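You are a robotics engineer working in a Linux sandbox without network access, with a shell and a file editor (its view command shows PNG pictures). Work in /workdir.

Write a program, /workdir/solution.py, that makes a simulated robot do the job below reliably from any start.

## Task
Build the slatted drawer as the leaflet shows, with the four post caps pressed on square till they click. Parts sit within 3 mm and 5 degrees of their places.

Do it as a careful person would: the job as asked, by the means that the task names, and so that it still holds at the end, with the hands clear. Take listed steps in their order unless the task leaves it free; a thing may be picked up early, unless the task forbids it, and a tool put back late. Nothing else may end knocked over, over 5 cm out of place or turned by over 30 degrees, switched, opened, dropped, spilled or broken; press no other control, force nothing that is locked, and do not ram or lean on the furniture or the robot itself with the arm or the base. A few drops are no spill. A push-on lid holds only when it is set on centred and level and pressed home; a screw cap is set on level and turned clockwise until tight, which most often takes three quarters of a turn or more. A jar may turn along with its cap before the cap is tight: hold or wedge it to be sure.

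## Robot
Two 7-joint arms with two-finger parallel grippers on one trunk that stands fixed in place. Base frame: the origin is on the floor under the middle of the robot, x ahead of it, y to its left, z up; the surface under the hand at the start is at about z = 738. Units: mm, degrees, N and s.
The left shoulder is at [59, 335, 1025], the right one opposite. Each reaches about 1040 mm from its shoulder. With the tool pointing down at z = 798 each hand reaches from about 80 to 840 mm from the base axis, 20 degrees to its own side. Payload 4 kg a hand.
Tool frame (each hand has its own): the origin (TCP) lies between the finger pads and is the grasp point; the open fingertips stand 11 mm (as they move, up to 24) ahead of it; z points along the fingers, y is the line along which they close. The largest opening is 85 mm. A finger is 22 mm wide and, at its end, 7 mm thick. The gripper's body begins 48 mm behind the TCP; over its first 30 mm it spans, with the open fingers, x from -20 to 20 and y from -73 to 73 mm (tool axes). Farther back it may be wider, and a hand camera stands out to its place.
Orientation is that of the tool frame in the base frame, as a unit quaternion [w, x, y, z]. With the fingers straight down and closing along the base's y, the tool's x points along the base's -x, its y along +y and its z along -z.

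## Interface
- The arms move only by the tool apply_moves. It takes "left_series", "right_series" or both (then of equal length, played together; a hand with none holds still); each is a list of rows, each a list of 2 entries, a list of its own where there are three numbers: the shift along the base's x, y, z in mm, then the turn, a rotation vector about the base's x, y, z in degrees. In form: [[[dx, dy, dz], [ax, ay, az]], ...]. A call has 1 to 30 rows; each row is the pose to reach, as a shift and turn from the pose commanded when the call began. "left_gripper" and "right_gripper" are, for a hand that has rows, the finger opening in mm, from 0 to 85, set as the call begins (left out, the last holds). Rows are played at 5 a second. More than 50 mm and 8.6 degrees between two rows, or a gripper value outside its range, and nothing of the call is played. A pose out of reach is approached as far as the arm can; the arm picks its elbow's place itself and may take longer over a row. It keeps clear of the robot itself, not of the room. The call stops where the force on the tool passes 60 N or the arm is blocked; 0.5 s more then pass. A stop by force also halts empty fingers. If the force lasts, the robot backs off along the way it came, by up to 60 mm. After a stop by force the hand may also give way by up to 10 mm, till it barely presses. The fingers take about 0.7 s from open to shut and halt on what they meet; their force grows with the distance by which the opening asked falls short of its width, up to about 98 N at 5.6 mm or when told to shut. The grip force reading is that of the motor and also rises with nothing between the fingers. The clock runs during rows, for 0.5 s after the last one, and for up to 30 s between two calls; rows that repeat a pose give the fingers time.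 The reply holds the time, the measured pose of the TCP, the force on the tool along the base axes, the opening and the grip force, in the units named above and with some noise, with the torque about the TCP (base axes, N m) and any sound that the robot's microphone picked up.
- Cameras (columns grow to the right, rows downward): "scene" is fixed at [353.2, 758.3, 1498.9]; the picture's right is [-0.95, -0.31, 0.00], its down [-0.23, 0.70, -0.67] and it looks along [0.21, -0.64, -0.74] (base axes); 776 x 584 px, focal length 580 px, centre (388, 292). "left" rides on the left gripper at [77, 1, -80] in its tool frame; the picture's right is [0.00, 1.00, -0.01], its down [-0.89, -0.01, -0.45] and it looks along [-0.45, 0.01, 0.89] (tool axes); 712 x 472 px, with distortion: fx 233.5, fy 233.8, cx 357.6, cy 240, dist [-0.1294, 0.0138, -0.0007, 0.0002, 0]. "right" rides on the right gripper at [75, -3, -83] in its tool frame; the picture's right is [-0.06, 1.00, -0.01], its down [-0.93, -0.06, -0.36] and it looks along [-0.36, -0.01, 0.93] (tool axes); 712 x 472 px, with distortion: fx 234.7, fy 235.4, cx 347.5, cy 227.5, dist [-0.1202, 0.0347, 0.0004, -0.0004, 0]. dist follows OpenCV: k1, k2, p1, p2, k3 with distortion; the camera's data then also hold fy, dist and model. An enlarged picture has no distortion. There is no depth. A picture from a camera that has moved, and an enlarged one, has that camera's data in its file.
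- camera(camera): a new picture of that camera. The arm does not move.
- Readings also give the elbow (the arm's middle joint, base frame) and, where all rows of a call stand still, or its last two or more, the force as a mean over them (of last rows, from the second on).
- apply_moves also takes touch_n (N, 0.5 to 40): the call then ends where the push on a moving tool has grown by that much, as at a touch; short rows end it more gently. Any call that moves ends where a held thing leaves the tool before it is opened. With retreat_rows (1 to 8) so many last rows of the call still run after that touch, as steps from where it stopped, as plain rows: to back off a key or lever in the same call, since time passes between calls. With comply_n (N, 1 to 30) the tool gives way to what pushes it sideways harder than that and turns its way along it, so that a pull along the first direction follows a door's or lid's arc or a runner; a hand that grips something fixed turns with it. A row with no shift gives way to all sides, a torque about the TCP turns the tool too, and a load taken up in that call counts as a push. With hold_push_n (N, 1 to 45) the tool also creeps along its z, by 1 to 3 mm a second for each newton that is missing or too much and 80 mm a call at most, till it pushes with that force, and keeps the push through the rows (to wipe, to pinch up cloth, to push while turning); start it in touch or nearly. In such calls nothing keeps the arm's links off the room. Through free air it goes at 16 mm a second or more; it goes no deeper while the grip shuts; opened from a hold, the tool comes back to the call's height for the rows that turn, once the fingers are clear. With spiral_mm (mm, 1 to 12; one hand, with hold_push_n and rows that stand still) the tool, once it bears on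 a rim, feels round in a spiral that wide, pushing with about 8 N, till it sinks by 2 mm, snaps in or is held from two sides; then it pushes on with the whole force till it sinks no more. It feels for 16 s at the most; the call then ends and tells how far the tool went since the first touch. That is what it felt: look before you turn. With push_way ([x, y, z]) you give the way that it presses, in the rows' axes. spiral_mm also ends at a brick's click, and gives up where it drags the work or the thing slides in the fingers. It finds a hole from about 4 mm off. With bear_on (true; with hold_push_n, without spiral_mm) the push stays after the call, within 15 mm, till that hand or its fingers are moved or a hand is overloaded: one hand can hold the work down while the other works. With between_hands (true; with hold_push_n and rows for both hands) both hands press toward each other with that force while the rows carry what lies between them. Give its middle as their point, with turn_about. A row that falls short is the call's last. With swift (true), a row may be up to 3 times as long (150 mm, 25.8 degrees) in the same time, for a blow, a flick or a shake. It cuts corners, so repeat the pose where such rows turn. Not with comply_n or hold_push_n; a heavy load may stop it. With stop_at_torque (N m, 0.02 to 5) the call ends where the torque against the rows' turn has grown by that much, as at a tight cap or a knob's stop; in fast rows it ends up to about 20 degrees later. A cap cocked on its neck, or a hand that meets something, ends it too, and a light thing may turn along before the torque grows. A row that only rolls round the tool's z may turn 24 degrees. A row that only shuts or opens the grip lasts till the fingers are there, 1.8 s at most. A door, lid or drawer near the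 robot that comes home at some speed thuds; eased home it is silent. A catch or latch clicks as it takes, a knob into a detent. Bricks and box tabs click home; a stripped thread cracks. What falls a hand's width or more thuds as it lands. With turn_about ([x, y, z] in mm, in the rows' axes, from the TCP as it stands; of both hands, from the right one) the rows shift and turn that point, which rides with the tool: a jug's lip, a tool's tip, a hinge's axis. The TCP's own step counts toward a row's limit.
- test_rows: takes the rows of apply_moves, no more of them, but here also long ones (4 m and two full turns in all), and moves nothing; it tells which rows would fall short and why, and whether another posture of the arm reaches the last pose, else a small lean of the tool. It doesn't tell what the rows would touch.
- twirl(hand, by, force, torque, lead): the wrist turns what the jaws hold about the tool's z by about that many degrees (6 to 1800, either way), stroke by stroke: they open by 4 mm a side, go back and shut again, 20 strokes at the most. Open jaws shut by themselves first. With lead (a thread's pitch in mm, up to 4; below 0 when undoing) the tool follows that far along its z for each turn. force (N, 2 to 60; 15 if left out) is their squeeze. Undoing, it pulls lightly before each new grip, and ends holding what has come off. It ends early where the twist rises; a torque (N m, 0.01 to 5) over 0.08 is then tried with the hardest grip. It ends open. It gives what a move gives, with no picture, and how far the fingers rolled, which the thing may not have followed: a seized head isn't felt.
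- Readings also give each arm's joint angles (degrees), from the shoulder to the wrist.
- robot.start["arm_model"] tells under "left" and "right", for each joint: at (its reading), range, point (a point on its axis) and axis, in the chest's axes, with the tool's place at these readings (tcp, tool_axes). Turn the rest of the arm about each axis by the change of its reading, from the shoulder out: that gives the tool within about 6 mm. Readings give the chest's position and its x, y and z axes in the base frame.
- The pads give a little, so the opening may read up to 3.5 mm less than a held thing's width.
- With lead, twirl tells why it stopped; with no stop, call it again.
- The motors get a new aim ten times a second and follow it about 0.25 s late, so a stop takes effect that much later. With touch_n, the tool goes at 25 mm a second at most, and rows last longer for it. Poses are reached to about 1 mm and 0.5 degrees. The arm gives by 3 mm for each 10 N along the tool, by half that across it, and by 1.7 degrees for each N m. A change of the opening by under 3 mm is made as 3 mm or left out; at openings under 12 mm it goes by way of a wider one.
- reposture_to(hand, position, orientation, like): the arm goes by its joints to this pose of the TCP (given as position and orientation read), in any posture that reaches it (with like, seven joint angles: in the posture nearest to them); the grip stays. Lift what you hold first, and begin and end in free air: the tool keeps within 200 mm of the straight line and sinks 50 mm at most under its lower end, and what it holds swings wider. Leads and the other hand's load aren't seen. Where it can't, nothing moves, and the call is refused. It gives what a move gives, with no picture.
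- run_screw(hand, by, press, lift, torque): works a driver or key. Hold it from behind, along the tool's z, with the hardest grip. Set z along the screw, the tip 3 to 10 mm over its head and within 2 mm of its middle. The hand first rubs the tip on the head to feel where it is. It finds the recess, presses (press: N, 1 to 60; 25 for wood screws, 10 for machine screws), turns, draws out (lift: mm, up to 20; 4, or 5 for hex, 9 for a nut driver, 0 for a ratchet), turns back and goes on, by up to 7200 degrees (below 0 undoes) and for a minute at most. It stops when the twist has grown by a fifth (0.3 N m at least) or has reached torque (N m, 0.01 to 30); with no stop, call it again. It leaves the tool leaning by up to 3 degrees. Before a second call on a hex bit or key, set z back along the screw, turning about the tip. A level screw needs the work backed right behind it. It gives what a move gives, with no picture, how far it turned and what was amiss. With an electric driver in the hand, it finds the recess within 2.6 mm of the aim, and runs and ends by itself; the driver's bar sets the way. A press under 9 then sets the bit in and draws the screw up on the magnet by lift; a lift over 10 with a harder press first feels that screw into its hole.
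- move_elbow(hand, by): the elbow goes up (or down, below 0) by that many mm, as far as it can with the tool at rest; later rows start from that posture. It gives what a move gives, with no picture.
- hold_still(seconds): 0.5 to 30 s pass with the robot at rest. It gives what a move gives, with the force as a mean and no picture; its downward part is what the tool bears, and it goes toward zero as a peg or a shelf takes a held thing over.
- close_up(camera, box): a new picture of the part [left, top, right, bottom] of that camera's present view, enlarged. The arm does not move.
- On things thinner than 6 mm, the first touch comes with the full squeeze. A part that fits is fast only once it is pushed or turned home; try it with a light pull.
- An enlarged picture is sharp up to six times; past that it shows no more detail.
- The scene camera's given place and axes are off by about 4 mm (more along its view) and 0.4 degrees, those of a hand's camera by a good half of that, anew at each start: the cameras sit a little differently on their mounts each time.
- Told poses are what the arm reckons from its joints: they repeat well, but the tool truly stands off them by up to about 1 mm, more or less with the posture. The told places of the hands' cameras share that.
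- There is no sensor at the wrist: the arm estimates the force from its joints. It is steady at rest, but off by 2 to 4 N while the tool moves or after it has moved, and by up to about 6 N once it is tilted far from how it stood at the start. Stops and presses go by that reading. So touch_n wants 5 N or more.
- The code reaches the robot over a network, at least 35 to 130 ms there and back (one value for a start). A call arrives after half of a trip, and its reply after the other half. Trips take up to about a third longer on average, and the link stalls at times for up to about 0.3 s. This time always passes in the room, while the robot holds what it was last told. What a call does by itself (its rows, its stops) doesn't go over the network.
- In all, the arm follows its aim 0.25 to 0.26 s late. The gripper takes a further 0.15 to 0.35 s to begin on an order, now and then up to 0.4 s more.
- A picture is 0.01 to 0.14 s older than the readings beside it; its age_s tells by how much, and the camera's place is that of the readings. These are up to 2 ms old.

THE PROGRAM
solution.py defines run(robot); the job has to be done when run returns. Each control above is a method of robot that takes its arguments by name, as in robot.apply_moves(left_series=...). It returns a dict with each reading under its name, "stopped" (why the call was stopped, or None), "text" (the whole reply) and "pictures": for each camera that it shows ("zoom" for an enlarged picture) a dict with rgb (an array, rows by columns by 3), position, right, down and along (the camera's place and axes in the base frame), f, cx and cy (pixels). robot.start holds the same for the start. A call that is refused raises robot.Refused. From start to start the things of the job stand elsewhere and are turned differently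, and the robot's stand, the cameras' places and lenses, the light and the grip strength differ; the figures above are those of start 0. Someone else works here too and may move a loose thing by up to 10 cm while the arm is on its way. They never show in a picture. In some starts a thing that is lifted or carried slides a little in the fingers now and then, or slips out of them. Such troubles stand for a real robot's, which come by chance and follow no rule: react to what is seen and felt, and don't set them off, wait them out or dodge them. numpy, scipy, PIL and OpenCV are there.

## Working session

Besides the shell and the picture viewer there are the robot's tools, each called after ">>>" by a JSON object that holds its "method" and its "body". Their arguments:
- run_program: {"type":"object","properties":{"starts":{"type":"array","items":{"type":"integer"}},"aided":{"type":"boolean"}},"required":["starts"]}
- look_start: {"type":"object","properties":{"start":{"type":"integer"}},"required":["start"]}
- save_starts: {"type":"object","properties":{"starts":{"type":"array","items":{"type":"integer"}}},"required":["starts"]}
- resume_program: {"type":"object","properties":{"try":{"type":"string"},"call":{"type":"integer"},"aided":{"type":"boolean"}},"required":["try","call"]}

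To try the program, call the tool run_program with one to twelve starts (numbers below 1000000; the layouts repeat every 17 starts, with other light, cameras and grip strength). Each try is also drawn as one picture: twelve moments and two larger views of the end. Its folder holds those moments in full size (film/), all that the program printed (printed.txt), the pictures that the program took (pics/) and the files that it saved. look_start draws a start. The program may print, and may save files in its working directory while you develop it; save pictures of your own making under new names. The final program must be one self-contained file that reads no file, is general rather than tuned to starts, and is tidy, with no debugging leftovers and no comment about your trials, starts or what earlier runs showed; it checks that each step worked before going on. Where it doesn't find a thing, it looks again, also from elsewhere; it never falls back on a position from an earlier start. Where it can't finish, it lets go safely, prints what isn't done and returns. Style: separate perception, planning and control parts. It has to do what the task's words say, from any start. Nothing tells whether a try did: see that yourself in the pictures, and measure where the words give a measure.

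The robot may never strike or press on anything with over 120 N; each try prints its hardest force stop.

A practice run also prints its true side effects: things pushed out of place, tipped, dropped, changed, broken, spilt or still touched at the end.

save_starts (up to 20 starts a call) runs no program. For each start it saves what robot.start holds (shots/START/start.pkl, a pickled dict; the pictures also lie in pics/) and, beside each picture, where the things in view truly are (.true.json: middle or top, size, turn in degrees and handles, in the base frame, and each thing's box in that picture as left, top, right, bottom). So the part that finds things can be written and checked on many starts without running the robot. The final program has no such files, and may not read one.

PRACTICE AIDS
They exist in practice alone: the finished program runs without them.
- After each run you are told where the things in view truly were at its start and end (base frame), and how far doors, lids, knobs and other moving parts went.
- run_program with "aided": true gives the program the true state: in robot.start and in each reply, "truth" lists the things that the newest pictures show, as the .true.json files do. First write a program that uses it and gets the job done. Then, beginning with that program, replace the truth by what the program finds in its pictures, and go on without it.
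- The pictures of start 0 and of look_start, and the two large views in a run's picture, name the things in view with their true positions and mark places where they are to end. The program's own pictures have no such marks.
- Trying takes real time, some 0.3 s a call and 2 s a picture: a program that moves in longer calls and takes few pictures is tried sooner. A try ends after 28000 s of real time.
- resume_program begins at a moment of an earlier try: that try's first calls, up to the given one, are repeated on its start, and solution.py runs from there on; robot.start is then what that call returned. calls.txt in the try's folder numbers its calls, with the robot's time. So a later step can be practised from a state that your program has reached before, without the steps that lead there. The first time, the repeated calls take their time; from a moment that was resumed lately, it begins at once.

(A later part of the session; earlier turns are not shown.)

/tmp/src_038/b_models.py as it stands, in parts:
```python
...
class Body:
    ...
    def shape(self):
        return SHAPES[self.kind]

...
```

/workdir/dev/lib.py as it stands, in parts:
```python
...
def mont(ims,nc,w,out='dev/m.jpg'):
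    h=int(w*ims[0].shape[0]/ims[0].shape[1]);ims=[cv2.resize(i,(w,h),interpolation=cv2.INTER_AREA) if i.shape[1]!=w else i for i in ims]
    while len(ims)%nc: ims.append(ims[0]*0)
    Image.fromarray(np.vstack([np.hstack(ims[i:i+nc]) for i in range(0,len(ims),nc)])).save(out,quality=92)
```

>>> {"method": "run_program", "body": {"starts": [1011,1012,1013,1014,1015,1016,1017,1018,1019,1020]}}

```text
start 1011: the program ran to its end; ended at 879 s after 411 calls; force stops 0; side effects: none; picture: runs/048_start1011/film.png
truly, at the start (base frame, mm): drawer bottom middle [435.0, 106.0, 740.0], turned -180.0 degrees; corner post middle [478.0, -82.0, 794.0], turned 40.0 degrees; corner post middle [516.0, -127.0, 794.0], turned 135.0 degrees; corner post middle [554.0, -172.0, 794.0], turned 37.0 degrees; corner post middle [591.0, -217.0, 794.0], turned 134.0 degrees; long slat middle [308.0, 368.0, 766.0], turned 66.0 degrees; long slat middle [340.0, 354.0, 766.0], turned 66.0 degrees; long slat middle [372.0, 340.0, 766.0], turned 66.0 degrees; long slat middle [403.0, 327.0, 766.0], turned 66.0 degrees; short slat middle [515.0, 356.0, 766.0], turned 68.0 degrees; short slat middle [547.0, 343.0, 766.0], turned 68.0 degrees; short slat middle [578.0, 330.0, 766.0], turned 68.0 degrees; short slat middle [610.0, 317.0, 766.0], turned 68.0 degrees; divider middle [642.0, 304.0, 791.0], turned 68.0 degrees; post cap middle [407.0, -115.0, 738.0], turned -108.0 degrees; post cap middle [313.0, -217.0, 738.0], turned -90.0 degrees
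truly, at the end (base frame, mm): drawer bottom middle [435.0, 106.0, 740.0], turned -180.0 degrees; corner post middle [552.0, 35.0, 792.0], turned 90.0 degrees; corner post middle [552.0, 177.0, 792.0], turned -180.0 degrees; corner post middle [319.0, 34.0, 792.0], turned 0.0 degrees; corner post middle [319.0, 176.0, 792.0], turned -90.0 degrees; long slat middle [436.0, 177.0, 817.0], turned 0.0 degrees; long slat middle [436.0, 34.0, 817.0], turned 0.0 degrees; long slat middle [435.0, 34.0, 772.0], turned 0.0 degrees; long slat middle [435.0, 176.0, 772.0], turned 0.0 degrees; short slat middle [552.0, 106.0, 772.0], turned -90.0 degrees; short slat middle [318.0, 105.0, 772.0], turned -90.0 degrees; short slat middle [552.0, 106.0, 817.0], turned -90.0 degrees; short slat middle [319.0, 105.0, 817.0], turned -90.0 degrees; divider middle [435.0, 106.0, 781.0], turned -90.0 degrees; post cap middle [552.0, 35.0, 848.0], turned 0.0 degrees; post cap middle [552.0, 177.0, 848.0], turned -90.0 degrees
The drawer is built, and all four caps have clicked.

start 1012: the program crashed; ended at 595 s after 338 calls; force stops 0; side effects: none; picture: runs/048_start1012/film.png
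truly, at the start (base frame, mm): drawer bottom middle [572.0, 83.0, 746.0], turned -96.0 degrees; corner post middle [604.0, -214.0, 798.0], turned 127.0 degrees; corner post middle [637.0, -259.0, 798.0], turned 34.0 degrees; corner post middle [670.0, -305.0, 798.0], turned 122.0 degrees; corner post middle [704.0, -351.0, 798.0], turned 132.0 degrees; long slat middle [409.0, 439.0, 771.0], turned 81.0 degrees; long slat middle [442.0, 434.0, 771.0], turned 81.0 degrees; long slat middle [475.0, 429.0, 771.0], turned 81.0 degrees; long slat middle [508.0, 424.0, 771.0], turned 81.0 degrees; short slat middle [612.0, 401.0, 771.0], turned 77.0 degrees; short slat middle [644.0, 394.0, 771.0], turned 77.0 degrees; short slat middle [677.0, 386.0, 771.0], turned -104.0 degrees; short slat middle [709.0, 379.0, 771.0], turned 77.0 degrees; divider middle [741.0, 372.0, 795.0], turned 77.0 degrees; post cap middle [678.0, -19.0, 744.0], turned -102.0 degrees; post cap middle [440.0, -238.0, 744.0], turned 63.0 degrees
truly, at the end (base frame, mm): drawer bottom middle [573.0, 83.0, 746.0], turned -96.0 degrees; corner post middle [652.0, 188.0, 796.0], turned 174.0 degrees; corner post middle [505.0, 97.0, 816.0], turned 174.0 degrees; corner post middle [511.0, 153.0, 816.0], turned -96.0 degrees; corner post middle [581.0, -228.0, 750.0], turned -180.0 degrees; long slat middle [409.0, 439.0, 771.0], turned 81.0 degrees; long slat middle [442.0, 434.0, 771.0], turned 81.0 degrees; long slat middle [475.0, 429.0, 771.0], turned 81.0 degrees; long slat middle [508.0, 424.0, 771.0], turned 81.0 degrees; short slat middle [612.0, 401.0, 771.0], turned 77.0 degrees; short slat middle [644.0, 394.0, 771.0], turned 77.0 degrees; short slat middle [677.0, 386.0, 771.0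], turned -104.0 degrees; short slat middle [709.0, 379.0, 771.0], turned 77.0 degrees; divider middle [741.0, 372.0, 795.0], turned 77.0 degrees; post cap middle [678.0, -19.0, 744.0], turned -102.0 degrees; post cap middle [440.0, -238.0, 744.0], turned 63.0 degrees
Traceback (most recent call last):
  File "solution.py", line 2663, in run
    trouble = builder.build()
  File "solution.py", line 2651, in build
    self.attempt()
    ~~~~~~~~~~~~^^
  File "solution.py", line 2627, in attempt
    self.recover()
    ~~~~~~~~~~~~^^
  File "solution.py", line 2620, in recover
    self.unload(hand, self.open_seats(hand.load.kind))
    ~~~~~~~~~~~^^^^^^^^^^^^^^^^^^^^^^^^^^^^^^^^^^^^^^^
  File "solution.py", line 2558, in unload
    raise Trouble(f"there is no place in reach for a {held.kind}")
                                                      ^^^^
UnboundLocalError: cannot access local variable 'held' where it is not associated with a value

start 1013: the program crashed; ended at 1039 s after 593 calls; force stops 0; side effects: none; picture: runs/048_start1013/film.png
truly, at the start (base frame, mm): drawer bottom middle [583.0, 39.0, 746.0], turned -102.0 degrees; corner post middle [639.0, -201.0, 796.0], turned -19.0 degrees; corner post middle [625.0, -254.0, 796.0], turned -15.0 degrees; corner post middle [611.0, -306.0, 796.0], turned 159.0 degrees; corner post middle [596.0, -359.0, 796.0], turned -99.0 degrees; long slat middle [382.0, 342.0, 770.0], turned 82.0 degrees; long slat middle [414.0, 338.0, 770.0], turned 82.0 degrees; long slat middle [446.0, 333.0, 770.0], turned 82.0 degrees; long slat middle [477.0, 329.0, 770.0], turned 82.0 degrees; short slat middle [600.0, 335.0, 770.0], turned 97.0 degrees; short slat middle [632.0, 339.0, 770.0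], turned 97.0 degrees; short slat middle [664.0, 343.0, 770.0], turned 97.0 degrees; short slat middle [695.0, 346.0, 770.0], turned 97.0 degrees; divider middle [727.0, 350.0, 793.0], turned 97.0 degrees; post cap middle [434.0, 76.0, 744.0], turned -145.0 degrees; post cap middle [739.0, -440.0, 744.0], turned 173.0 degrees
truly, at the end (base frame, mm): drawer bottom middle [582.0, 38.0, 746.0], turned -102.0 degrees; corner post middle [701.0, -320.0, 790.0], turned 180.0 degrees; corner post middle [540.0, 158.0, 794.0], turned -102.0 degrees; corner post middle [669.0, 130.0, 794.0], turned 169.0 degrees; corner post middle [496.0, -54.0, 794.0], turned -12.0 degrees; long slat middle [382.0, 342.0, 770.0], turned 82.0 degrees; long slat middle [414.0, 338.0, 770.0], turned 82.0 degrees; long slat middle [446.0, 333.0, 770.0], turned 82.0 degrees; long slat middle [477.0, 329.0, 770.0], turned 82.0 degrees; short slat middle [600.0, 335.0, 770.0], turned 97.0 degrees; short slat middle [632.0, 339.0, 770.0], turned 97.0 degrees; short slat middle [664.0, 343.0, 770.0], turned 97.0 degrees; short slat middle [695.0, 346.0, 770.0], turned 97.0 degrees; divider middle [727.0, 350.0, 793.0], turned 97.0 degrees; post cap middle [434.0, 76.0, 744.0], turned -145.0 degrees; post cap middle [739.0, -440.0, 744.0], turned 173.0 degrees
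Traceback (most recent call last):
  File "solution.py", line 2663, in run
    trouble = builder.build()
  File "solution.py", line 2651, in build
    self.attempt()
    ~~~~~~~~~~~~^^
  File "solution.py", line 2627, in attempt
    self.recover()
    ~~~~~~~~~~~~^^
  File "solution.py", line 2620, in recover
    self.unload(hand, self.open_seats(hand.load.kind))
    ~~~~~~~~~~~^^^^^^^^^^^^^^^^^^^^^^^^^^^^^^^^^^^^^^^
  File "solution.py", line 2558, in unload
    raise Trouble(f"there is no place in reach for a {held.kind}")
                                                      ^^^^
UnboundLocalError: cannot access local variable 'held' where it is not associated with a value

start 1014: the program ran to its end; ended at 879 s after 419 calls; force stops 0; side effects: none; picture: runs/048_start1014/film.png
truly, at the start (base frame, mm): drawer bottom middle [535.0, 277.0, 757.0], turned 4.0 degrees; corner post middle [704.0, 62.0, 810.0], turned -116.0 degrees; corner post middle [682.0, 7.0, 810.0], turned 70.0 degrees; corner post middle [660.0, -47.0, 810.0], turned -22.0 degrees; corner post middle [638.0, -101.0, 810.0], turned 68.0 degrees; long slat middle [287.0, 513.0, 782.0], turned 88.0 degrees; long slat middle [321.0, 511.0, 782.0], turned 88.0 degrees; long slat middle [356.0, 510.0, 782.0], turned 88.0 degrees; long slat middle [390.0, 509.0, 782.0], turned 88.0 degrees; short slat middle [534.0, 452.0, 782.0], turned 106.0 degrees; short slat middle [567.0, 462.0, 782.0], turned 106.0 degrees; short slat middle [600.0, 471.0, 782.0], turned 106.0 degrees; short slat middle [633.0, 480.0, 782.0], turned 106.0 degrees; divider middle [665.0, 490.0, 807.0], turned 106.0 degrees; post cap middle [360.0, 83.0, 755.0], turned 159.0 degrees;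 post cap middle [415.0, -148.0, 755.0], turned 89.0 degrees
truly, at the end (base frame, mm): drawer bottom middle [537.0, 276.0, 757.0], turned 4.0 degrees; corner post middle [648.0, 354.0, 808.0], turned -176.0 degrees; corner post middle [657.0, 213.0, 808.0], turned 94.0 degrees; corner post middle [417.0, 339.0, 808.0], turned -86.0 degrees; corner post middle [426.0, 198.0, 808.0], turned 4.0 degrees; long slat middle [542.0, 205.0, 834.0], turned 4.0 degrees; long slat middle [533.0, 346.0, 834.0], turned 4.0 degrees; long slat middle [542.0, 205.0, 788.0], turned 4.0 degrees; long slat middle [533.0, 347.0, 788.0], turned 4.0 degrees; short slat middle [422.0, 268.0, 788.0], turned 94.0 degrees; short slat middle [653.0, 283.0, 788.0], turned 94.0 degrees; short slat middle [653.0, 283.0, 834.0], turned 94.0 degrees; short slat middle [422.0, 268.0, 834.0], turned 94.0 degrees; divider middle [537.0, 276.0, 797.0], turned 94.0 degrees; post cap middle [426.0, 198.0, 864.0], turned 94.0 degrees; post cap middle [417.0, 339.0, 864.0], turned 94.0 degrees
The drawer is built, and all four caps have clicked.

start 1015: the program ran to its end; ended at 883 s after 415 calls; force stops 0; side effects: none; picture: runs/048_start1015/film.png
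truly, at the start (base frame, mm): drawer bottom middle [448.0, 116.0, 750.0], turned -5.0 degrees; corner post middle [532.0, -189.0, 801.0], turned -10.0 degrees; corner post middle [522.0, -245.0, 801.0], turned -100.0 degrees; corner post middle [512.0, -300.0, 801.0], turned -105.0 degrees; corner post middle [502.0, -355.0, 801.0], turned 84.0 degrees; long slat middle [426.0, 353.0, 774.0], turned 115.0 degrees; long slat middle [455.0, 367.0, 774.0], turned 115.0 degrees; long slat middle [485.0, 381.0, 774.0], turned 115.0 degrees; long slat middle [515.0, 395.0, 774.0], turned 115.0 degrees; short slat middle [613.0, 349.0, 774.0], turned 105.0 degrees; short slat middle [645.0, 357.0, 774.0], turned 105.0 degrees; short slat middle [677.0, 366.0, 774.0], turned 105.0 degrees; short slat middle [708.0, 374.0, 774.0], turned 105.0 degrees; divider middle [740.0, 383.0, 799.0], turned 105.0 degrees; post cap middle [512.0, -436.0, 748.0], turned -17.0 degrees; post cap middle [403.0, -69.0, 748.0], turned -146.0 degrees
truly, at the end (base frame, mm): drawer bottom middle [447.0, 117.0, 750.0], turned -5.0 degrees; corner post middle [564.0, 176.0, 800.0], turned 176.0 degrees; corner post middle [341.0, 194.0, 800.0], turned -95.0 degrees; corner post middle [330.0, 58.0, 800.0], turned -4.0 degrees; corner post middle [553.0, 40.0, 800.0], turned 85.0 degrees; long slat middle [453.0, 185.0, 824.0], turned 175.0 degrees; long slat middle [442.0, 49.0, 780.0], turned 175.0 degrees; long slat middle [441.0, 49.0, 824.0], turned 175.0 degrees; long slat middle [453.0, 185.0, 780.0], turned 175.0 degrees; short slat middle [559.0, 109.0, 780.0], turned -95.0 degrees; short slat middle [335.0, 126.0, 780.0], turned -95.0 degrees; short slat middle [336.0, 126.0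, 824.0], turned -95.0 degrees; short slat middle [559.0, 109.0, 824.0], turned -95.0 degrees; divider middle [447.0, 117.0, 789.0], turned -95.0 degrees; post cap middle [341.0, 194.0, 853.0], turned 175.0 degrees; post cap middle [564.0, 176.0, 853.0], turned -5.0 degrees
The drawer is built, and all four caps have clicked.

start 1016: the program ran to its end; ended at 888 s after 428 calls; force stops 0; side effects: none; picture: runs/048_start1016/film.png
truly, at the start (base frame, mm): drawer bottom middle [593.0, -23.0, 758.0], turned 71.0 degrees; corner post middle [566.0, -225.0, 809.0], turned -27.0 degrees; corner post middle [544.0, -276.0, 809.0], turned 160.0 degrees; corner post middle [522.0, -326.0, 809.0], turned -20.0 degrees; corner post middle [500.0, -377.0, 809.0], turned 156.0 degrees; long slat middle [507.0, 300.0, 782.0], turned 78.0 degrees; long slat middle [539.0, 293.0, 782.0], turned -101.0 degrees; long slat middle [570.0, 287.0, 782.0], turned 78.0 degrees; long slat middle [602.0, 280.0, 782.0], turned 78.0 degrees; short slat middle [732.0, 251.0, 782.0], turned -101.0 degrees; short slat middle [764.0, 245.0, 782.0], turned 79.0 degrees; short slat middle [795.0, 239.0, 782.0], turned 79.0 degrees; short slat middle [827.0, 232.0, 782.0], turned 79.0 degrees; divider middle [859.0, 226.0, 806.0], turned 79.0 degrees; post cap middle [658.0, -217.0, 756.0], turned -154.0 degrees; post cap middle [487.0, -449.0, 756.0], turned -122.0 degrees
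truly, at the end (base frame, mm): drawer bottom middle [594.0, -23.0, 758.0], turned 71.0 degrees; corner post middle [496.0, -106.0, 807.0], turned -18.0 degrees; corner post middle [623.0, -148.0, 807.0], turned 71.0 degrees; corner post middle [566.0, 102.0, 807.0], turned -109.0 degrees; corner post middle [693.0, 59.0, 807.0], turned 161.0 degrees; long slat middle [658.0, -44.0, 788.0], turned 71.0 degrees; long slat middle [531.0, -2.0, 831.0], turned -109.0 degrees; long slat middle [531.0, -2.0, 788.0], turned 71.0 degrees; long slat middle [658.0, -45.0, 831.0], turned -109.0 degrees; short slat middle [629.0, 80.0, 788.0], turned 161.0 degrees; short slat middle [559.0, -127.0, 788.0], turned -19.0 degrees; short slat middle [630.0, 80.0, 831.0], turned -19.0 degrees; short slat middle [559.0, -127.0, 831.0], turned -19.0 degrees; divider middle [595.0, -24.0, 796.0], turned 161.0 degrees; post cap middle [496.0, -106.0, 859.0], turned -19.0 degrees; post cap middle [623.0, -148.0, 859.0], turned -18.0 degrees
The drawer is built, and all four caps have clicked.

start 1017: the program ran to its end; ended at 887 s after 416 calls; force stops 0; side effects: none; picture: runs/048_start1017/film.png
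truly, at the start (base frame, mm): drawer bottom middle [553.0, 96.0, 740.0], turned -108.0 degrees; corner post middle [598.0, -159.0, 789.0], turned 137.0 degrees; corner post middle [566.0, -202.0, 789.0], turned -127.0 degrees; corner post middle [533.0, -246.0, 789.0], turned 141.0 degrees; corner post middle [501.0, -289.0, 789.0], turned -36.0 degrees; long slat middle [347.0, 337.0, 763.0], turned 104.0 degrees; long slat middle [378.0, 345.0, 763.0], turned 104.0 degrees; long slat middle [408.0, 353.0, 763.0], turned 104.0 degrees; long slat middle [439.0, 360.0, 763.0], turned 104.0 degrees; short slat middle [543.0, 326.0, 763.0], turned -80.0 degrees; short slat middle [574.0, 331.0, 763.0], turned 100.0 degrees; short slat middle [605.0, 336.0, 763.0], turned -80.0 degrees; short slat middle [636.0, 341.0, 763.0], turned 100.0 degrees; divider middle [670.0, 330.0, 787.0], turned 101.0 degrees; post cap middle [388.0, 154.0, 738.0], turned -131.0 degrees; post cap middle [416.0, -326.0, 738.0], turned 125.0 degrees
truly, at the end (base frame, mm): drawer bottom middle [559.0, 96.0, 740.0], turned -108.0 degrees; corner post middle [654.0, 177.0, 787.0], turned 162.0 degrees; corner post middle [530.0, 218.0, 787.0], turned -108.0 degrees; corner post middle [587.0, -26.0, 787.0], turned 71.0 degrees; corner post middle [464.0, 14.0, 787.0], turned -19.0 degrees; long slat middle [498.0, 117.0, 811.0], turned 72.0 degrees; long slat middle [620.0, 76.0, 811.0], turned 72.0 degrees; long slat middle [497.0, 117.0, 769.0], turned 72.0 degrees; long slat middle [621.0, 76.0, 769.0], turned 72.0 degrees; short slat middle [525.0, -6.0, 769.0], turned -18.0 degrees; short slat middle [592.0, 198.0, 769.0], turned 162.0 degrees; short slat middle [526.0, -6.0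, 811.0], turned -18.0 degrees; short slat middle [593.0, 198.0, 811.0], turned 162.0 degrees; divider middle [559.0, 96.0, 777.0], turned 162.0 degrees; post cap middle [464.0, 14.0, 839.0], turned -109.0 degrees; post cap middle [587.0, -26.0, 839.0], turned 72.0 degrees
The drawer is built, and all four caps have clicked.

start 1018: the program ran to its end; ended at 958 s after 457 calls; force stops 0; side effects: none; picture: runs/048_start1018/film.png
truly, at the start (base frame, mm): drawer bottom middle [596.0, -92.0, 745.0], turned -2.0 degrees; corner post middle [555.0, -307.0, 801.0], turned -93.0 degrees; corner post middle [552.0, -368.0, 801.0], turned -93.0 degrees; corner post middle [549.0, -429.0, 801.0], turned -3.0 degrees; corner post middle [546.0, -491.0, 801.0], turned 88.0 degrees; long slat middle [504.0, 216.0, 772.0], turned 66.0 degrees; long slat middle [537.0, 201.0, 772.0], turned 66.0 degrees; long slat middle [570.0, 187.0, 772.0], turned 66.0 degrees; long slat middle [603.0, 173.0, 772.0], turned 66.0 degrees; short slat middle [645.0, 107.0, 772.0], turned 82.0 degrees; short slat middle [680.0, 101.0, 772.0], turned 82.0 degrees; short slat middle [716.0, 96.0, 772.0], turned 82.0 degrees; short slat middle [751.0, 91.0, 772.0], turned 82.0 degrees; divider middle [787.0, 86.0, 799.0], turned 82.0 degrees; post cap middle [736.0, -411.0, 743.0], turned -162.0 degrees; post cap middle [544.0, -573.0, 743.0], turned 56.0 degrees
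truly, at the end (base frame, mm): drawer bottom middle [602.0, -91.0, 745.0], turned -3.0 degrees; corner post middle [720.0, -171.0, 799.0], turned 87.0 degrees; corner post middle [726.0, -23.0, 799.0], turned 177.0 degrees; corner post middle [477.0, -160.0, 799.0], turned -3.0 degrees; corner post middle [483.0, -11.0, 799.0], turned -92.0 degrees; long slat middle [599.0, -165.0, 826.0], turned -3.0 degrees; long slat middle [605.0, -17.0, 826.0], turned 177.0 degrees; long slat middle [598.0, -165.0, 778.0], turned -3.0 degrees; long slat middle [605.0, -17.0, 778.0], turned 177.0 degrees; short slat middle [723.0, -97.0, 778.0], turned 88.0 degrees; short slat middle [480.0, -86.0, 778.0], turned 87.0 degrees; short slat middle [723.0, -96.0, 826.0], turned -92.0 degrees; short slat middle [480.0, -85.0, 826.0], turned 88.0 degrees; divider middle [601.0, -91.0, 788.0], turned 87.0 degrees; post cap middle [720.0, -171.0, 858.0], turned 177.0 degrees; post cap middle [477.0, -160.0, 858.0], turned 177.0 degrees
The drawer is built, and all four caps have clicked.

start 1019: the program ran to its end; ended at 858 s after 415 calls; force stops 0; side effects: none; picture: runs/048_start1019/film.png
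truly, at the start (base frame, mm): drawer bottom middle [526.0, 36.0, 752.0], turned -95.0 degrees; corner post middle [545.0, -175.0, 808.0], turned -14.0 degrees; corner post middle [527.0, -234.0, 808.0], turned -112.0 degrees; corner post middle [510.0, -293.0, 808.0], turned -112.0 degrees; corner post middle [493.0, -352.0, 808.0], turned 159.0 degrees; long slat middle [409.0, 344.0, 779.0], turned 86.0 degrees; long slat middle [445.0, 342.0, 779.0], turned 86.0 degrees; long slat middle [481.0, 340.0, 779.0], turned 86.0 degrees; long slat middle [517.0, 338.0, 779.0], turned 86.0 degrees; short slat middle [570.0, 287.0, 779.0], turned 83.0 degrees; short slat middle [605.0, 283.0, 779.0], turned 83.0 degrees; short slat middle [641.0, 278.0, 779.0], turned 83.0 degrees; short slat middle [677.0, 274.0, 779.0], turned 83.0 degrees; divider middle [712.0, 270.0, 806.0], turned 83.0 degrees; post cap middle [328.0, -95.0, 750.0], turned -98.0 degrees; post cap middle [322.0, 26.0, 750.0], turned 57.0 degrees
truly, at the end (base frame, mm): drawer bottom middle [526.0, 37.0, 752.0], turned -96.0 degrees; corner post middle [612.0, 151.0, 806.0], turned 174.0 degrees; corner post middle [464.0, 166.0, 806.0], turned -96.0 degrees; corner post middle [441.0, -77.0, 806.0], turned -6.0 degrees; corner post middle [588.0, -91.0, 806.0], turned 84.0 degrees; long slat middle [600.0, 30.0, 833.0], turned 84.0 degrees; long slat middle [452.0, 45.0, 785.0], turned 84.0 degrees; long slat middle [600.0, 30.0, 785.0], turned 84.0 degrees; long slat middle [452.0, 44.0, 833.0], turned 84.0 degrees; short slat middle [538.0, 159.0, 785.0], turned 174.0 degrees; short slat middle [515.0, -84.0, 785.0], turned 174.0 degrees; short slat middle [514.0, -84.0, 833.0], turned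 175.0 degrees; short slat middle [539.0, 159.0, 833.0], turned 174.0 degrees; divider middle [527.0, 37.0, 795.0], turned 174.0 degrees; post cap middle [612.0, 151.0, 865.0], turned -95.0 degrees; post cap middle [588.0, -91.0, 865.0], turned 84.0 degrees
The drawer is built, and all four caps have clicked.

start 1020: the program ran to its end; ended at 869 s after 424 calls; force stops 0; side effects: none; picture: runs/048_start1020/film.png
truly, at the start (base frame, mm): drawer bottom middle [531.0, 40.0, 747.0], turned -85.0 degrees; corner post middle [680.0, -174.0, 798.0], turned 140.0 degrees; corner post middle [645.0, -216.0, 798.0], turned 44.0 degrees; corner post middle [610.0, -258.0, 798.0], turned -40.0 degrees; corner post middle [575.0, -300.0, 798.0], turned -42.0 degrees; long slat middle [432.0, 406.0, 771.0], turned 74.0 degrees; long slat middle [463.0, 397.0, 771.0], turned 74.0 degrees; long slat middle [494.0, 389.0, 771.0], turned 74.0 degrees; long slat middle [525.0, 380.0, 771.0], turned 74.0 degrees; short slat middle [694.0, 316.0, 771.0], turned 71.0 degrees; short slat middle [725.0, 305.0, 771.0], turned 71.0 degrees; short slat middle [755.0, 294.0, 771.0], turned 71.0 degrees; short slat middle [785.0, 284.0, 771.0], turned 71.0 degrees; divider middle [816.0, 273.0, 795.0], turned 71.0 degrees; post cap middle [564.0, -158.0, 745.0], turned -4.0 degrees; post cap middle [326.0, -105.0, 745.0], turned 94.0 degrees
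truly, at the end (base frame, mm): drawer bottom middle [531.0, 41.0, 747.0], turned -85.0 degrees; corner post middle [588.0, 155.0, 796.0], turned -175.0 degrees; corner post middle [607.0, -63.0, 796.0], turned 95.0 degrees; corner post middle [474.0, -74.0, 796.0], turned 5.0 degrees; corner post middle [455.0, 144.0, 796.0], turned -85.0 degrees; long slat middle [465.0, 35.0, 820.0], turned -85.0 degrees; long slat middle [598.0, 46.0, 820.0], turned -85.0 degrees; long slat middle [465.0, 34.0, 777.0], turned -85.0 degrees; long slat middle [597.0, 46.0, 777.0], turned -85.0 degrees; short slat middle [522.0, 149.0, 777.0], turned 5.0 degrees; short slat middle [540.0, -68.0, 777.0], turned -175.0 degrees; short slat middle [541.0, -68.0, 820.0], turned -175.0 degrees; short slat middle [522.0, 150.0, 820.0], turned -175.0 degrees; divider middle [531.0, 41.0, 785.0], turned -175.0 degrees; post cap middle [607.0, -63.0, 848.0], turned -175.0 degrees; post cap middle [474.0, -74.0, 848.0], turned 5.0 degrees
The drawer is built, and all four caps have clicked.
```

View /workdir/runs/048_start1012/film.png

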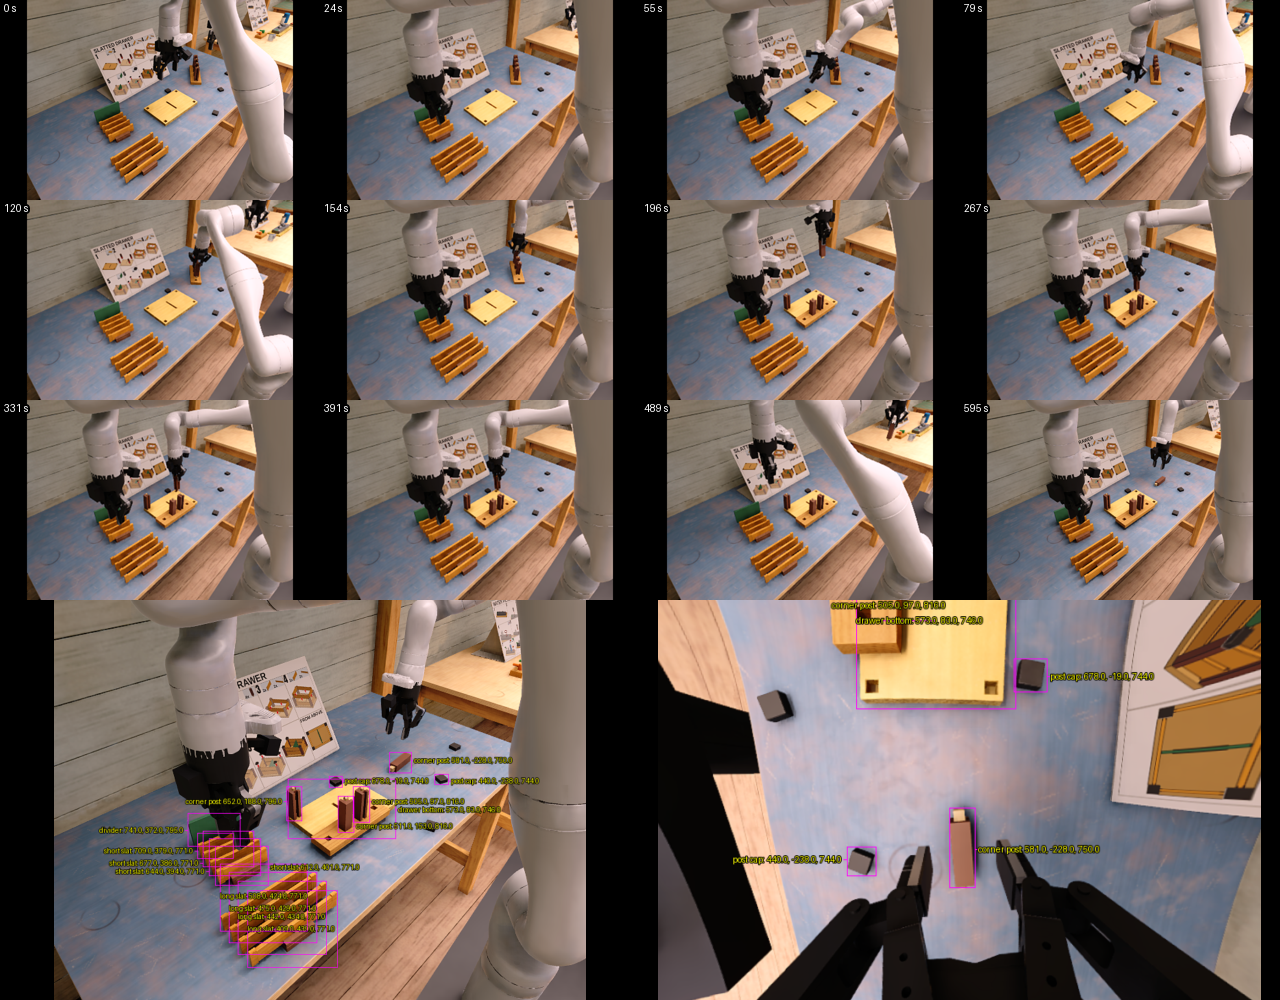

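View /workdir/runs/048_start1013/film.png

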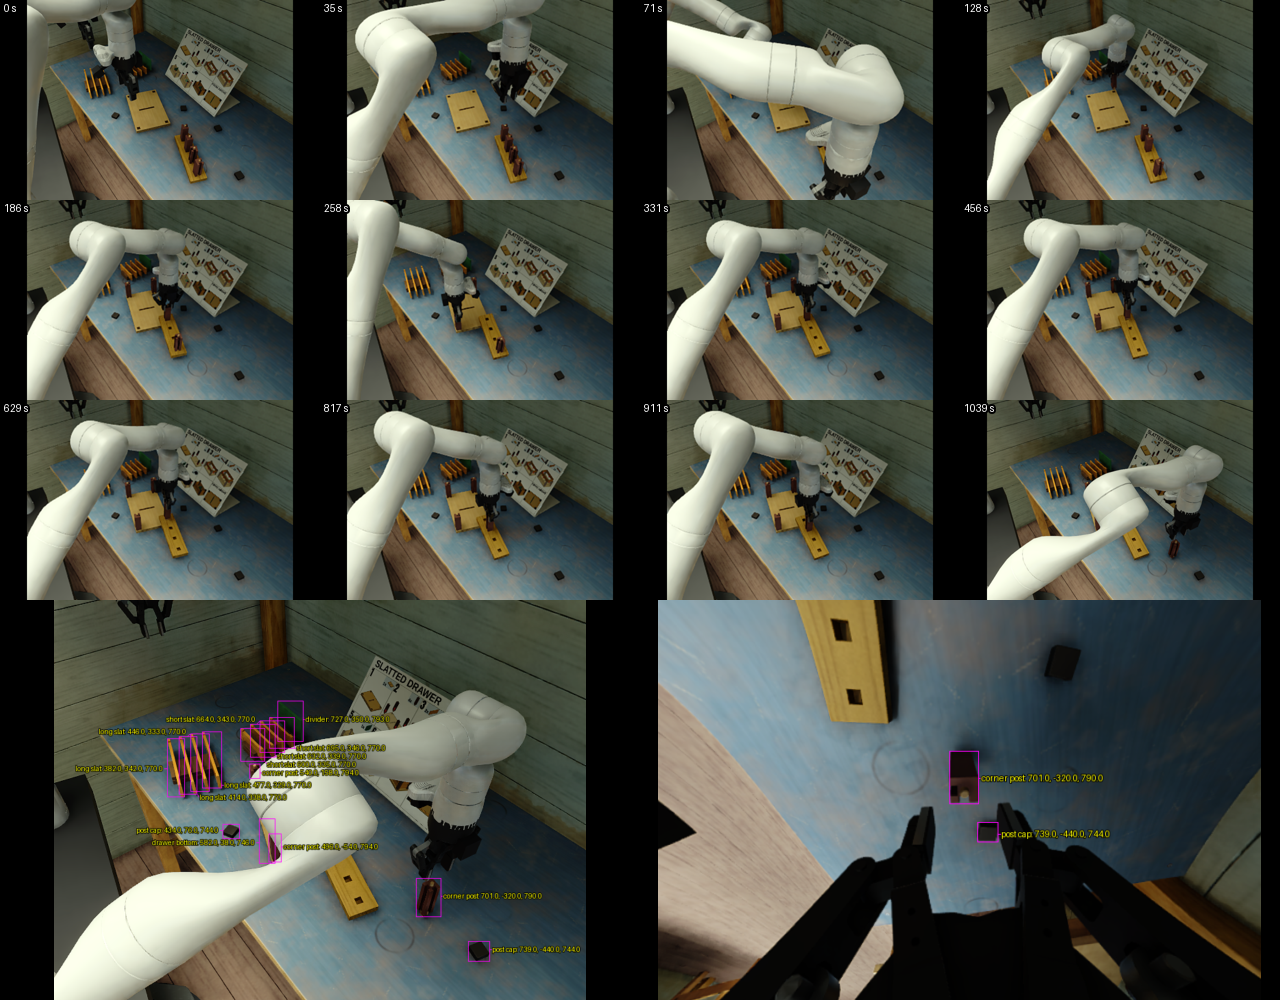

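```bash
cd /workdir && ls runs/048_start1012 runs/048_start1012/pics | head -30; ls runs/048_start1012/pics | wc -l; sed -n 60,140p runs/048_start1012/calls.txt | cut -c1-170
```

```text
runs/048_start1012:
calls.txt
film
film.png
pics
printed.txt
solution.py

runs/048_start1012/pics:
000_left.json
000_left.png
000_right.json
000_right.png
000_scene.json
000_scene.png
005_zoom.json
005_zoom.png
007_zoom.json
007_zoom.png
009_zoom.json
009_zoom.png
012_zoom.json
012_zoom.png
014_zoom.json
014_zoom.png
017_zoom.json
017_zoom.png
019_zoom.json
019_zoom.png
021_zoom.json
186
60 113.2 s apply_moves
61 116.0 s apply_moves
62 117.7 s apply_moves
63 119.9 s apply_moves
64 124.0 s apply_moves
65 124.1 s close_up
66 125.1 s apply_moves
67 127.5 s apply_moves
68 128.8 s apply_moves
69 132.7 s apply_moves
70 134.4 s apply_moves
71 135.9 s apply_moves
72 137.3 s apply_moves
73 137.3 s close_up
74 141.3 s apply_moves
75 146.0 s apply_moves
76 146.1 s close_up
77 147.3 s apply_moves
78 150.1 s apply_moves
79 151.6 s apply_moves
80 153.7 s apply_moves
81 159.3 s apply_moves
82 159.4 s close_up
83 160.4 s apply_moves
84 161.3 s apply_moves
85 166.5 s apply_moves
86 167.4 s apply_moves
87 169.4 s apply_moves
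88 169.4 s close_up
89 171.4 s apply_moves
90 171.5 s close_up
91 173.5 s apply_moves
92 173.5 s close_up
93 175.5 s apply_moves
94 175.6 s close_up
95 177.5 s apply_moves
96 177.6 s close_up
97 179.6 s apply_moves
98 179.6 s close_up
99 181.6 s apply_moves
100 181.6 s close_up
101 183.6 s apply_moves
102 183.6 s close_up
103 186.0 s apply_moves
104 187.9 s apply_moves
105 188.0 s close_up
106 189.9 s apply_moves
107 190.0 s close_up
108 192.0 s apply_moves
109 192.2 s close_up
110 194.2 s apply_moves
111 194.2 s close_up
112 196.2 s apply_moves
113 196.2 s close_up
114 198.2 s apply_moves
115 198.3 s close_up
116 200.3 s apply_moves
117 200.4 s close_up
118 202.4 s apply_moves
119 202.5 s close_up
120 223.5 s apply_moves
121 223.5 s close_up
122 224.5 s apply_moves
123 226.7 s apply_moves
124 228.1 s apply_moves
125 232.1 s apply_moves
126 233.3 s apply_moves
127 237.2 s apply_moves
128 238.4 s apply_moves
129 242.4 s apply_moves
130 243.5 s apply_moves
131 245.0 s apply_moves
132 247.4 s apply_moves
133 248.3 s apply_moves
134 248.4 s close_up
135 249.4 s apply_moves
136 251.7 s apply_moves
137 252.9 s apply_moves
138 256.9 s apply_moves
139 258.1 s apply_moves
140 262.1 s apply_moves
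```

```bash
cd /workdir && ls runs/048_start1012/pics | grep png | tr '\n' ' '; echo; ls runs/048_start1012/film; sed -n 50,125p runs/048_start1013/calls.txt | tr '\n' ';' | sed 's/ s apply_moves/m/g; s/ s close_up/C/g'; echo; cat dev/lib.py | head -60; cat dev/tail.py
```

```text
000_left.png 000_right.png 000_scene.png 005_zoom.png 007_zoom.png 009_zoom.png 012_zoom.png 014_zoom.png 017_zoom.png 019_zoom.png 021_zoom.png 025_zoom.png 027_zoom.png 029_zoom.png 032_zoom.png 034_zoom.png 037_zoom.png 039_zoom.png 041_zoom.png 044_zoom.png 046_zoom.png 049_zoom.png 051_zoom.png 055_zoom.png 058_zoom.png 060_zoom.png 063_zoom.png 067_zoom.png 073_zoom.png 080_zoom.png 090_zoom.png 094_zoom.png 101_zoom.png 108_zoom.png 110_zoom.png 112_zoom.png 115_zoom.png 117_zoom.png 119_zoom.png 121_zoom.png 123_zoom.png 127_zoom.png 129_zoom.png 131_zoom.png 133_zoom.png 136_zoom.png 138_zoom.png 140_zoom.png 142_zoom.png 145_zoom.png 159_zoom.png 174_zoom.png 189_zoom.png 203_zoom.png 217_zoom.png 232_zoom.png 246_zoom.png 260_zoom.png 274_zoom.png 290_zoom.png 292_zoom.png 294_zoom.png 296_zoom.png 298_zoom.png 300_zoom.png 303_zoom.png 305_zoom.png 309_zoom.png 311_zoom.png 313_zoom.png 315_zoom.png 317_zoom.png 319_zoom.png 321_zoom.png 323_zoom.png 326_zoom.png 338_zoom.png 342_zoom.png 344_zoom.png 346_zoom.png 348_zoom.png 350_zoom.png 352_zoom.png 354_zoom.png 356_zoom.png 359_zoom.png 361_zoom.png 363_zoom.png 365_zoom.png 367_zoom.png 369_zoom.png 372_zoom.png 374_zoom.png 
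00_0s.png
01_24s.png
02_55s.png
03_79s.png
04_120s.png
05_154s.png
06_196s.png
07_267s.png
08_331s.png
09_391s.png
10_489s.png
11_595s.png
50 74.7C;51 79.2m;52 79.3C;53 83.2m;54 86.7m;55 86.8C;56 91.1m;57 92.6m;58 112.8m;59 115.5m;60 115.6C;61 116.8m;62 119.3m;63 121.1m;64 123.2m;65 127.6m;66 127.7C;67 128.7m;68 132.1m;69 133.8m;70 135.2m;71 135.2C;72 138.8m;73 138.9C;74 140.1m;75 142.7m;76 144.4m;77 146.5m;78 151.1m;79 151.2C;80 152.2m;81 155.4m;82 157.0m;83 158.3m;84 158.4C;85 162.4m;86 162.4C;87 163.7m;88 166.2m;89 167.9m;90 170.1m;91 173.9m;92 177.4m;93 177.5C;94 178.5m;95 180.4m;96 181.7m;97 185.6m;98 186.8m;99 190.7m;100 192.0m;101 195.9m;102 197.3m;103 198.7m;104 200.8m;105 200.9C;106 201.9m;107 202.8m;108 207.0m;109 207.9m;110 209.9m;111 210.0C;112 212.0m;113 212.0C;114 214.0m;115 214.0C;116 216.0m;117 216.1C;118 218.0m;119 218.1C;120 220.1m;121 220.1C;122 222.1m;123 222.1C;124 224.1m;125 224.2C;
import glob,sys,pickle,time,os
def DEBUG(*a):
    if os.environ.get('V'): print('   ',*a)
for f in sorted(glob.glob('/workdir/src/*.py')): exec(compile(open(f).read(),f,'exec'))
from PIL import Image
def draw(view,bodies,others=(),k=1):
    im=cv2.resize((255*(view.rgb/255)**.8).astype('u1'),None,fx=k,fy=k,interpolation=cv2.INTER_CUBIC)
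    if not bodies: return im
    rows,_=edge_points(bodies,2.0);sight=unit(view.pose[:3,3]-rows[:,:3])
    ok=np.maximum((rows[:,6:9]*sight).sum(1),(rows[:,9:12]*sight).sum(1))>0
    P=rows[ok,:3];P=P[view.shows(P,[b for o in [*bodies,*others] for b in o.boxes()])]
    for u,v in ((view.pixels(P)+.5)*k-.5).round().astype(int): im[v,u]=(0,255,255)
    return im
def mont(ims,nc,w,out='dev/m.jpg'):
    h=int(w*ims[0].shape[0]/ims[0].shape[1]);ims=[cv2.resize(i,(w,h),interpolation=cv2.INTER_AREA) if i.shape[1]!=w else i for i in ims]
    while len(ims)%nc: ims.append(ims[0]*0)
    Image.fromarray(np.vstack([np.hstack(ims[i:i+nc]) for i in range(0,len(ims),nc)])).save(out,quality=92)


# ---------------- development harness ----------------
import pickle, time, traceback, os
_state = dict(t=0, n=0, truth=[], pic=0)
_log = None
def DEBUG(*a):
    print('%3d %6.1f' % (_state['n'], _state['t']), *a, file=_log, flush=True)
def TWIST(T): return '[%.1f %.1f %.1f | %.1f %.1f %.1f]' % (*T[:3, 3], *turn_vector(T[:3, :3]))
def MOTION(M, body): return TWIST(frame(carry(M, body.middle()) - body.middle(), M[:3, :3]))
def CHECK(body, axes=np.eye(4)):
    T = [t for t in _state['truth'] if t['name'] == body.kind]
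    if T:
        t = min(T, key=lambda t: norm(body.middle() - t['centre']))
        if norm(body.middle() - t['centre']) < 28:
            return 'err(%.1f %.1f %.1f, %.1f tilt %s)' % (*(body.middle() - t['centre']) @ axes[:3, :3], wrap(yaw_of(body.pose) - t['yaw'], body.shape.symmetry), t['tilt'])
    return 'at(%.0f %.0f %.0f, %.0f)' % (*body.middle(), yaw_of(body.pose))
def VERDICT():
    T = _state['truth']; b = [t for t in T if t['name'] == BOTTOM]
    if not b: return 'no truth'
    b = b[0]; sc = sum(b['size'][:2]) / 430
    B = Body(BOTTOM, upright(*b['centre'][:2], b['centre'][2] + 9 * sc, b['yaw']), sc); out = []
    seats = [s for step in building_steps(B) for s in step]
    for t in T:
        if t['name'] in KIT:
            m = min((Body(s.kind, s.pose, sc) for s in seats if s.kind == t['name']), key=lambda m: norm(m.middle() - t['centre']))
            out.append((round(norm(m.middle() - t['centre']), 1), round(abs(wrap(yaw_of(m.pose) - t['yaw'], m.shape.symmetry))), t['tilt'], t['name']))
    return 'n=%d worst shift %s yaw %s tilt %s' % (len(out), *[' '.join(map(str, (max(out, key=lambda o: o[k])[k], max(out, key=lambda o: o[k])[3]))) for k in range(3)])
def TRUESCALE(): return ['true %.4f %s' % (sum(t['size'][:2]) / 430, t['foot_top_z']) for t in _state['truth'] if t['name'] == BOTTOM]
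def SHOW(*a): return ''
_plain = ('left_', 'right_', 'chest', 't:', 'left joints allow', 'right joints allow')
class Taped:
    def __init__(s, robot):
        s.robot = robot; s.start = robot.start; s.Refused = robot.Refused; s.tape = open('tape.pkl', 'wb'); s.keep('start', {}, robot.start)
    def keep(s, name, kw, r):
        r = dict(r); r['pictures'] = {k: dict(p, rgb=cv2.imencode('.png', np.asarray(p['rgb'], 'u1'))[1]) for k, p in r.get('pictures', {}).items()}
        if name == 'close_up': r['snap'] = snapshot()
        pickle.dump((name, kw, r), s.tape); s.tape.flush(); note(name, kw, r)
    def __getattr__(s, name):
        def call(**kw):
            try: r = getattr(s.robot, name)(**kw)
            except s.Refused as e:
                DEBUG('REFUSED', name, e); pickle.dump((name, kw, str(e)), s.tape); raise
            s.keep(name, kw, r); return r
        return call
def snapshot():
    import sys
    f = sys._getframe(); names = []; B = None; loc = {}
    while f:
        if isinstance(f.f_locals.get('self'), Builder):
            B = f.f_locals['self']; names.append(f.f_code.co_name)
            for k in ('part', 'spot'):
                if k in f.f_locals: loc.setdefault(k, f.f_locals[k])
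        f = f.f_back
    if B is None: return None
    S = B.scene; ix = lambda b: S.bodies.index(b) if b in S.bodies else None
    sp = lambda s: s and (s.kind, ix(s.base), s.local.copy(), s.depth)
    return dict(where=names, table=S.table, scale=S.scale, outline=S.outline, part=ix(loc.get('part')), spot=sp(loc.get('spot')),
                bodies=[(b.kind, b.pose.copy(), b.scale, sp(b.spot), b in S.built.values()) for b in S.bodies],
                hands={h.side: (h.mount.correction.copy(), h.load and (h.load.kind, h.load.pose.copy()), h.pose, h.gap) for h in B.hands}, gains={h.side: h.mount.gains for h in B.hands})
def note(name, kw, r):
    _state['n'] += name != 'start'; _state['t'] = r.get('t', _state['t'])
    if r.get('truth'): _state['truth'] = r['truth']
    odd = [l for l in r['text'].split('\n') if l and not l.startswith(_plain) and 'as much as was asked' not in l]
    if name not in ('close_up', 'camera', 'start') and (odd or name != 'apply_moves'): DEBUG('   !', name, ' / '.join(odd)[:300])
_run = run
def run(robot):
    global _log
    _log = open('log.txt', 'w'); c0 = time.process_time()
    try: _run(Taped(robot))
    except Exception: DEBUG(traceback.format_exc()); print(traceback.format_exc()[-300:])
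    DEBUG('END cpu', round(time.process_time() - c0), VERDICT())
```

```bash
cd /workdir && ls runs/048_start1013/pics | grep png | sed -n 25,45p | tr '\n' ' '; python3 - <<'E'
exec(open('/workdir/dev/lib.py').read())
def L(p):
    im=np.array(Image.open(p).convert('RGB'));c=np.zeros((584,776,3),'u1');k=min(584/im.shape[0],776/im.shape[1]);im=cv2.resize(im,None,fx=k,fy=k)[:584,:776];c[:im.shape[0],:im.shape[1]]=im;return c
r='runs/048_start1012/'
mont([L(r+'pics/073_zoom.png'),L(r+'pics/094_zoom.png'),L(r+'film/05_154s.png'),L(r+'pics/101_zoom.png')],2,700)
E
```

```text
058_zoom.png 060_zoom.png 063_zoom.png 067_zoom.png 074_zoom.png 082_zoom.png 088_zoom.png 090_zoom.png 098_zoom.png 103_zoom.png 106_zoom.png 114_zoom.png 128_zoom.png 135_zoom.png 137_zoom.png 139_zoom.png 141_zoom.png 144_zoom.png 146_zoom.png 148_zoom.png 150_zoom.png 
```

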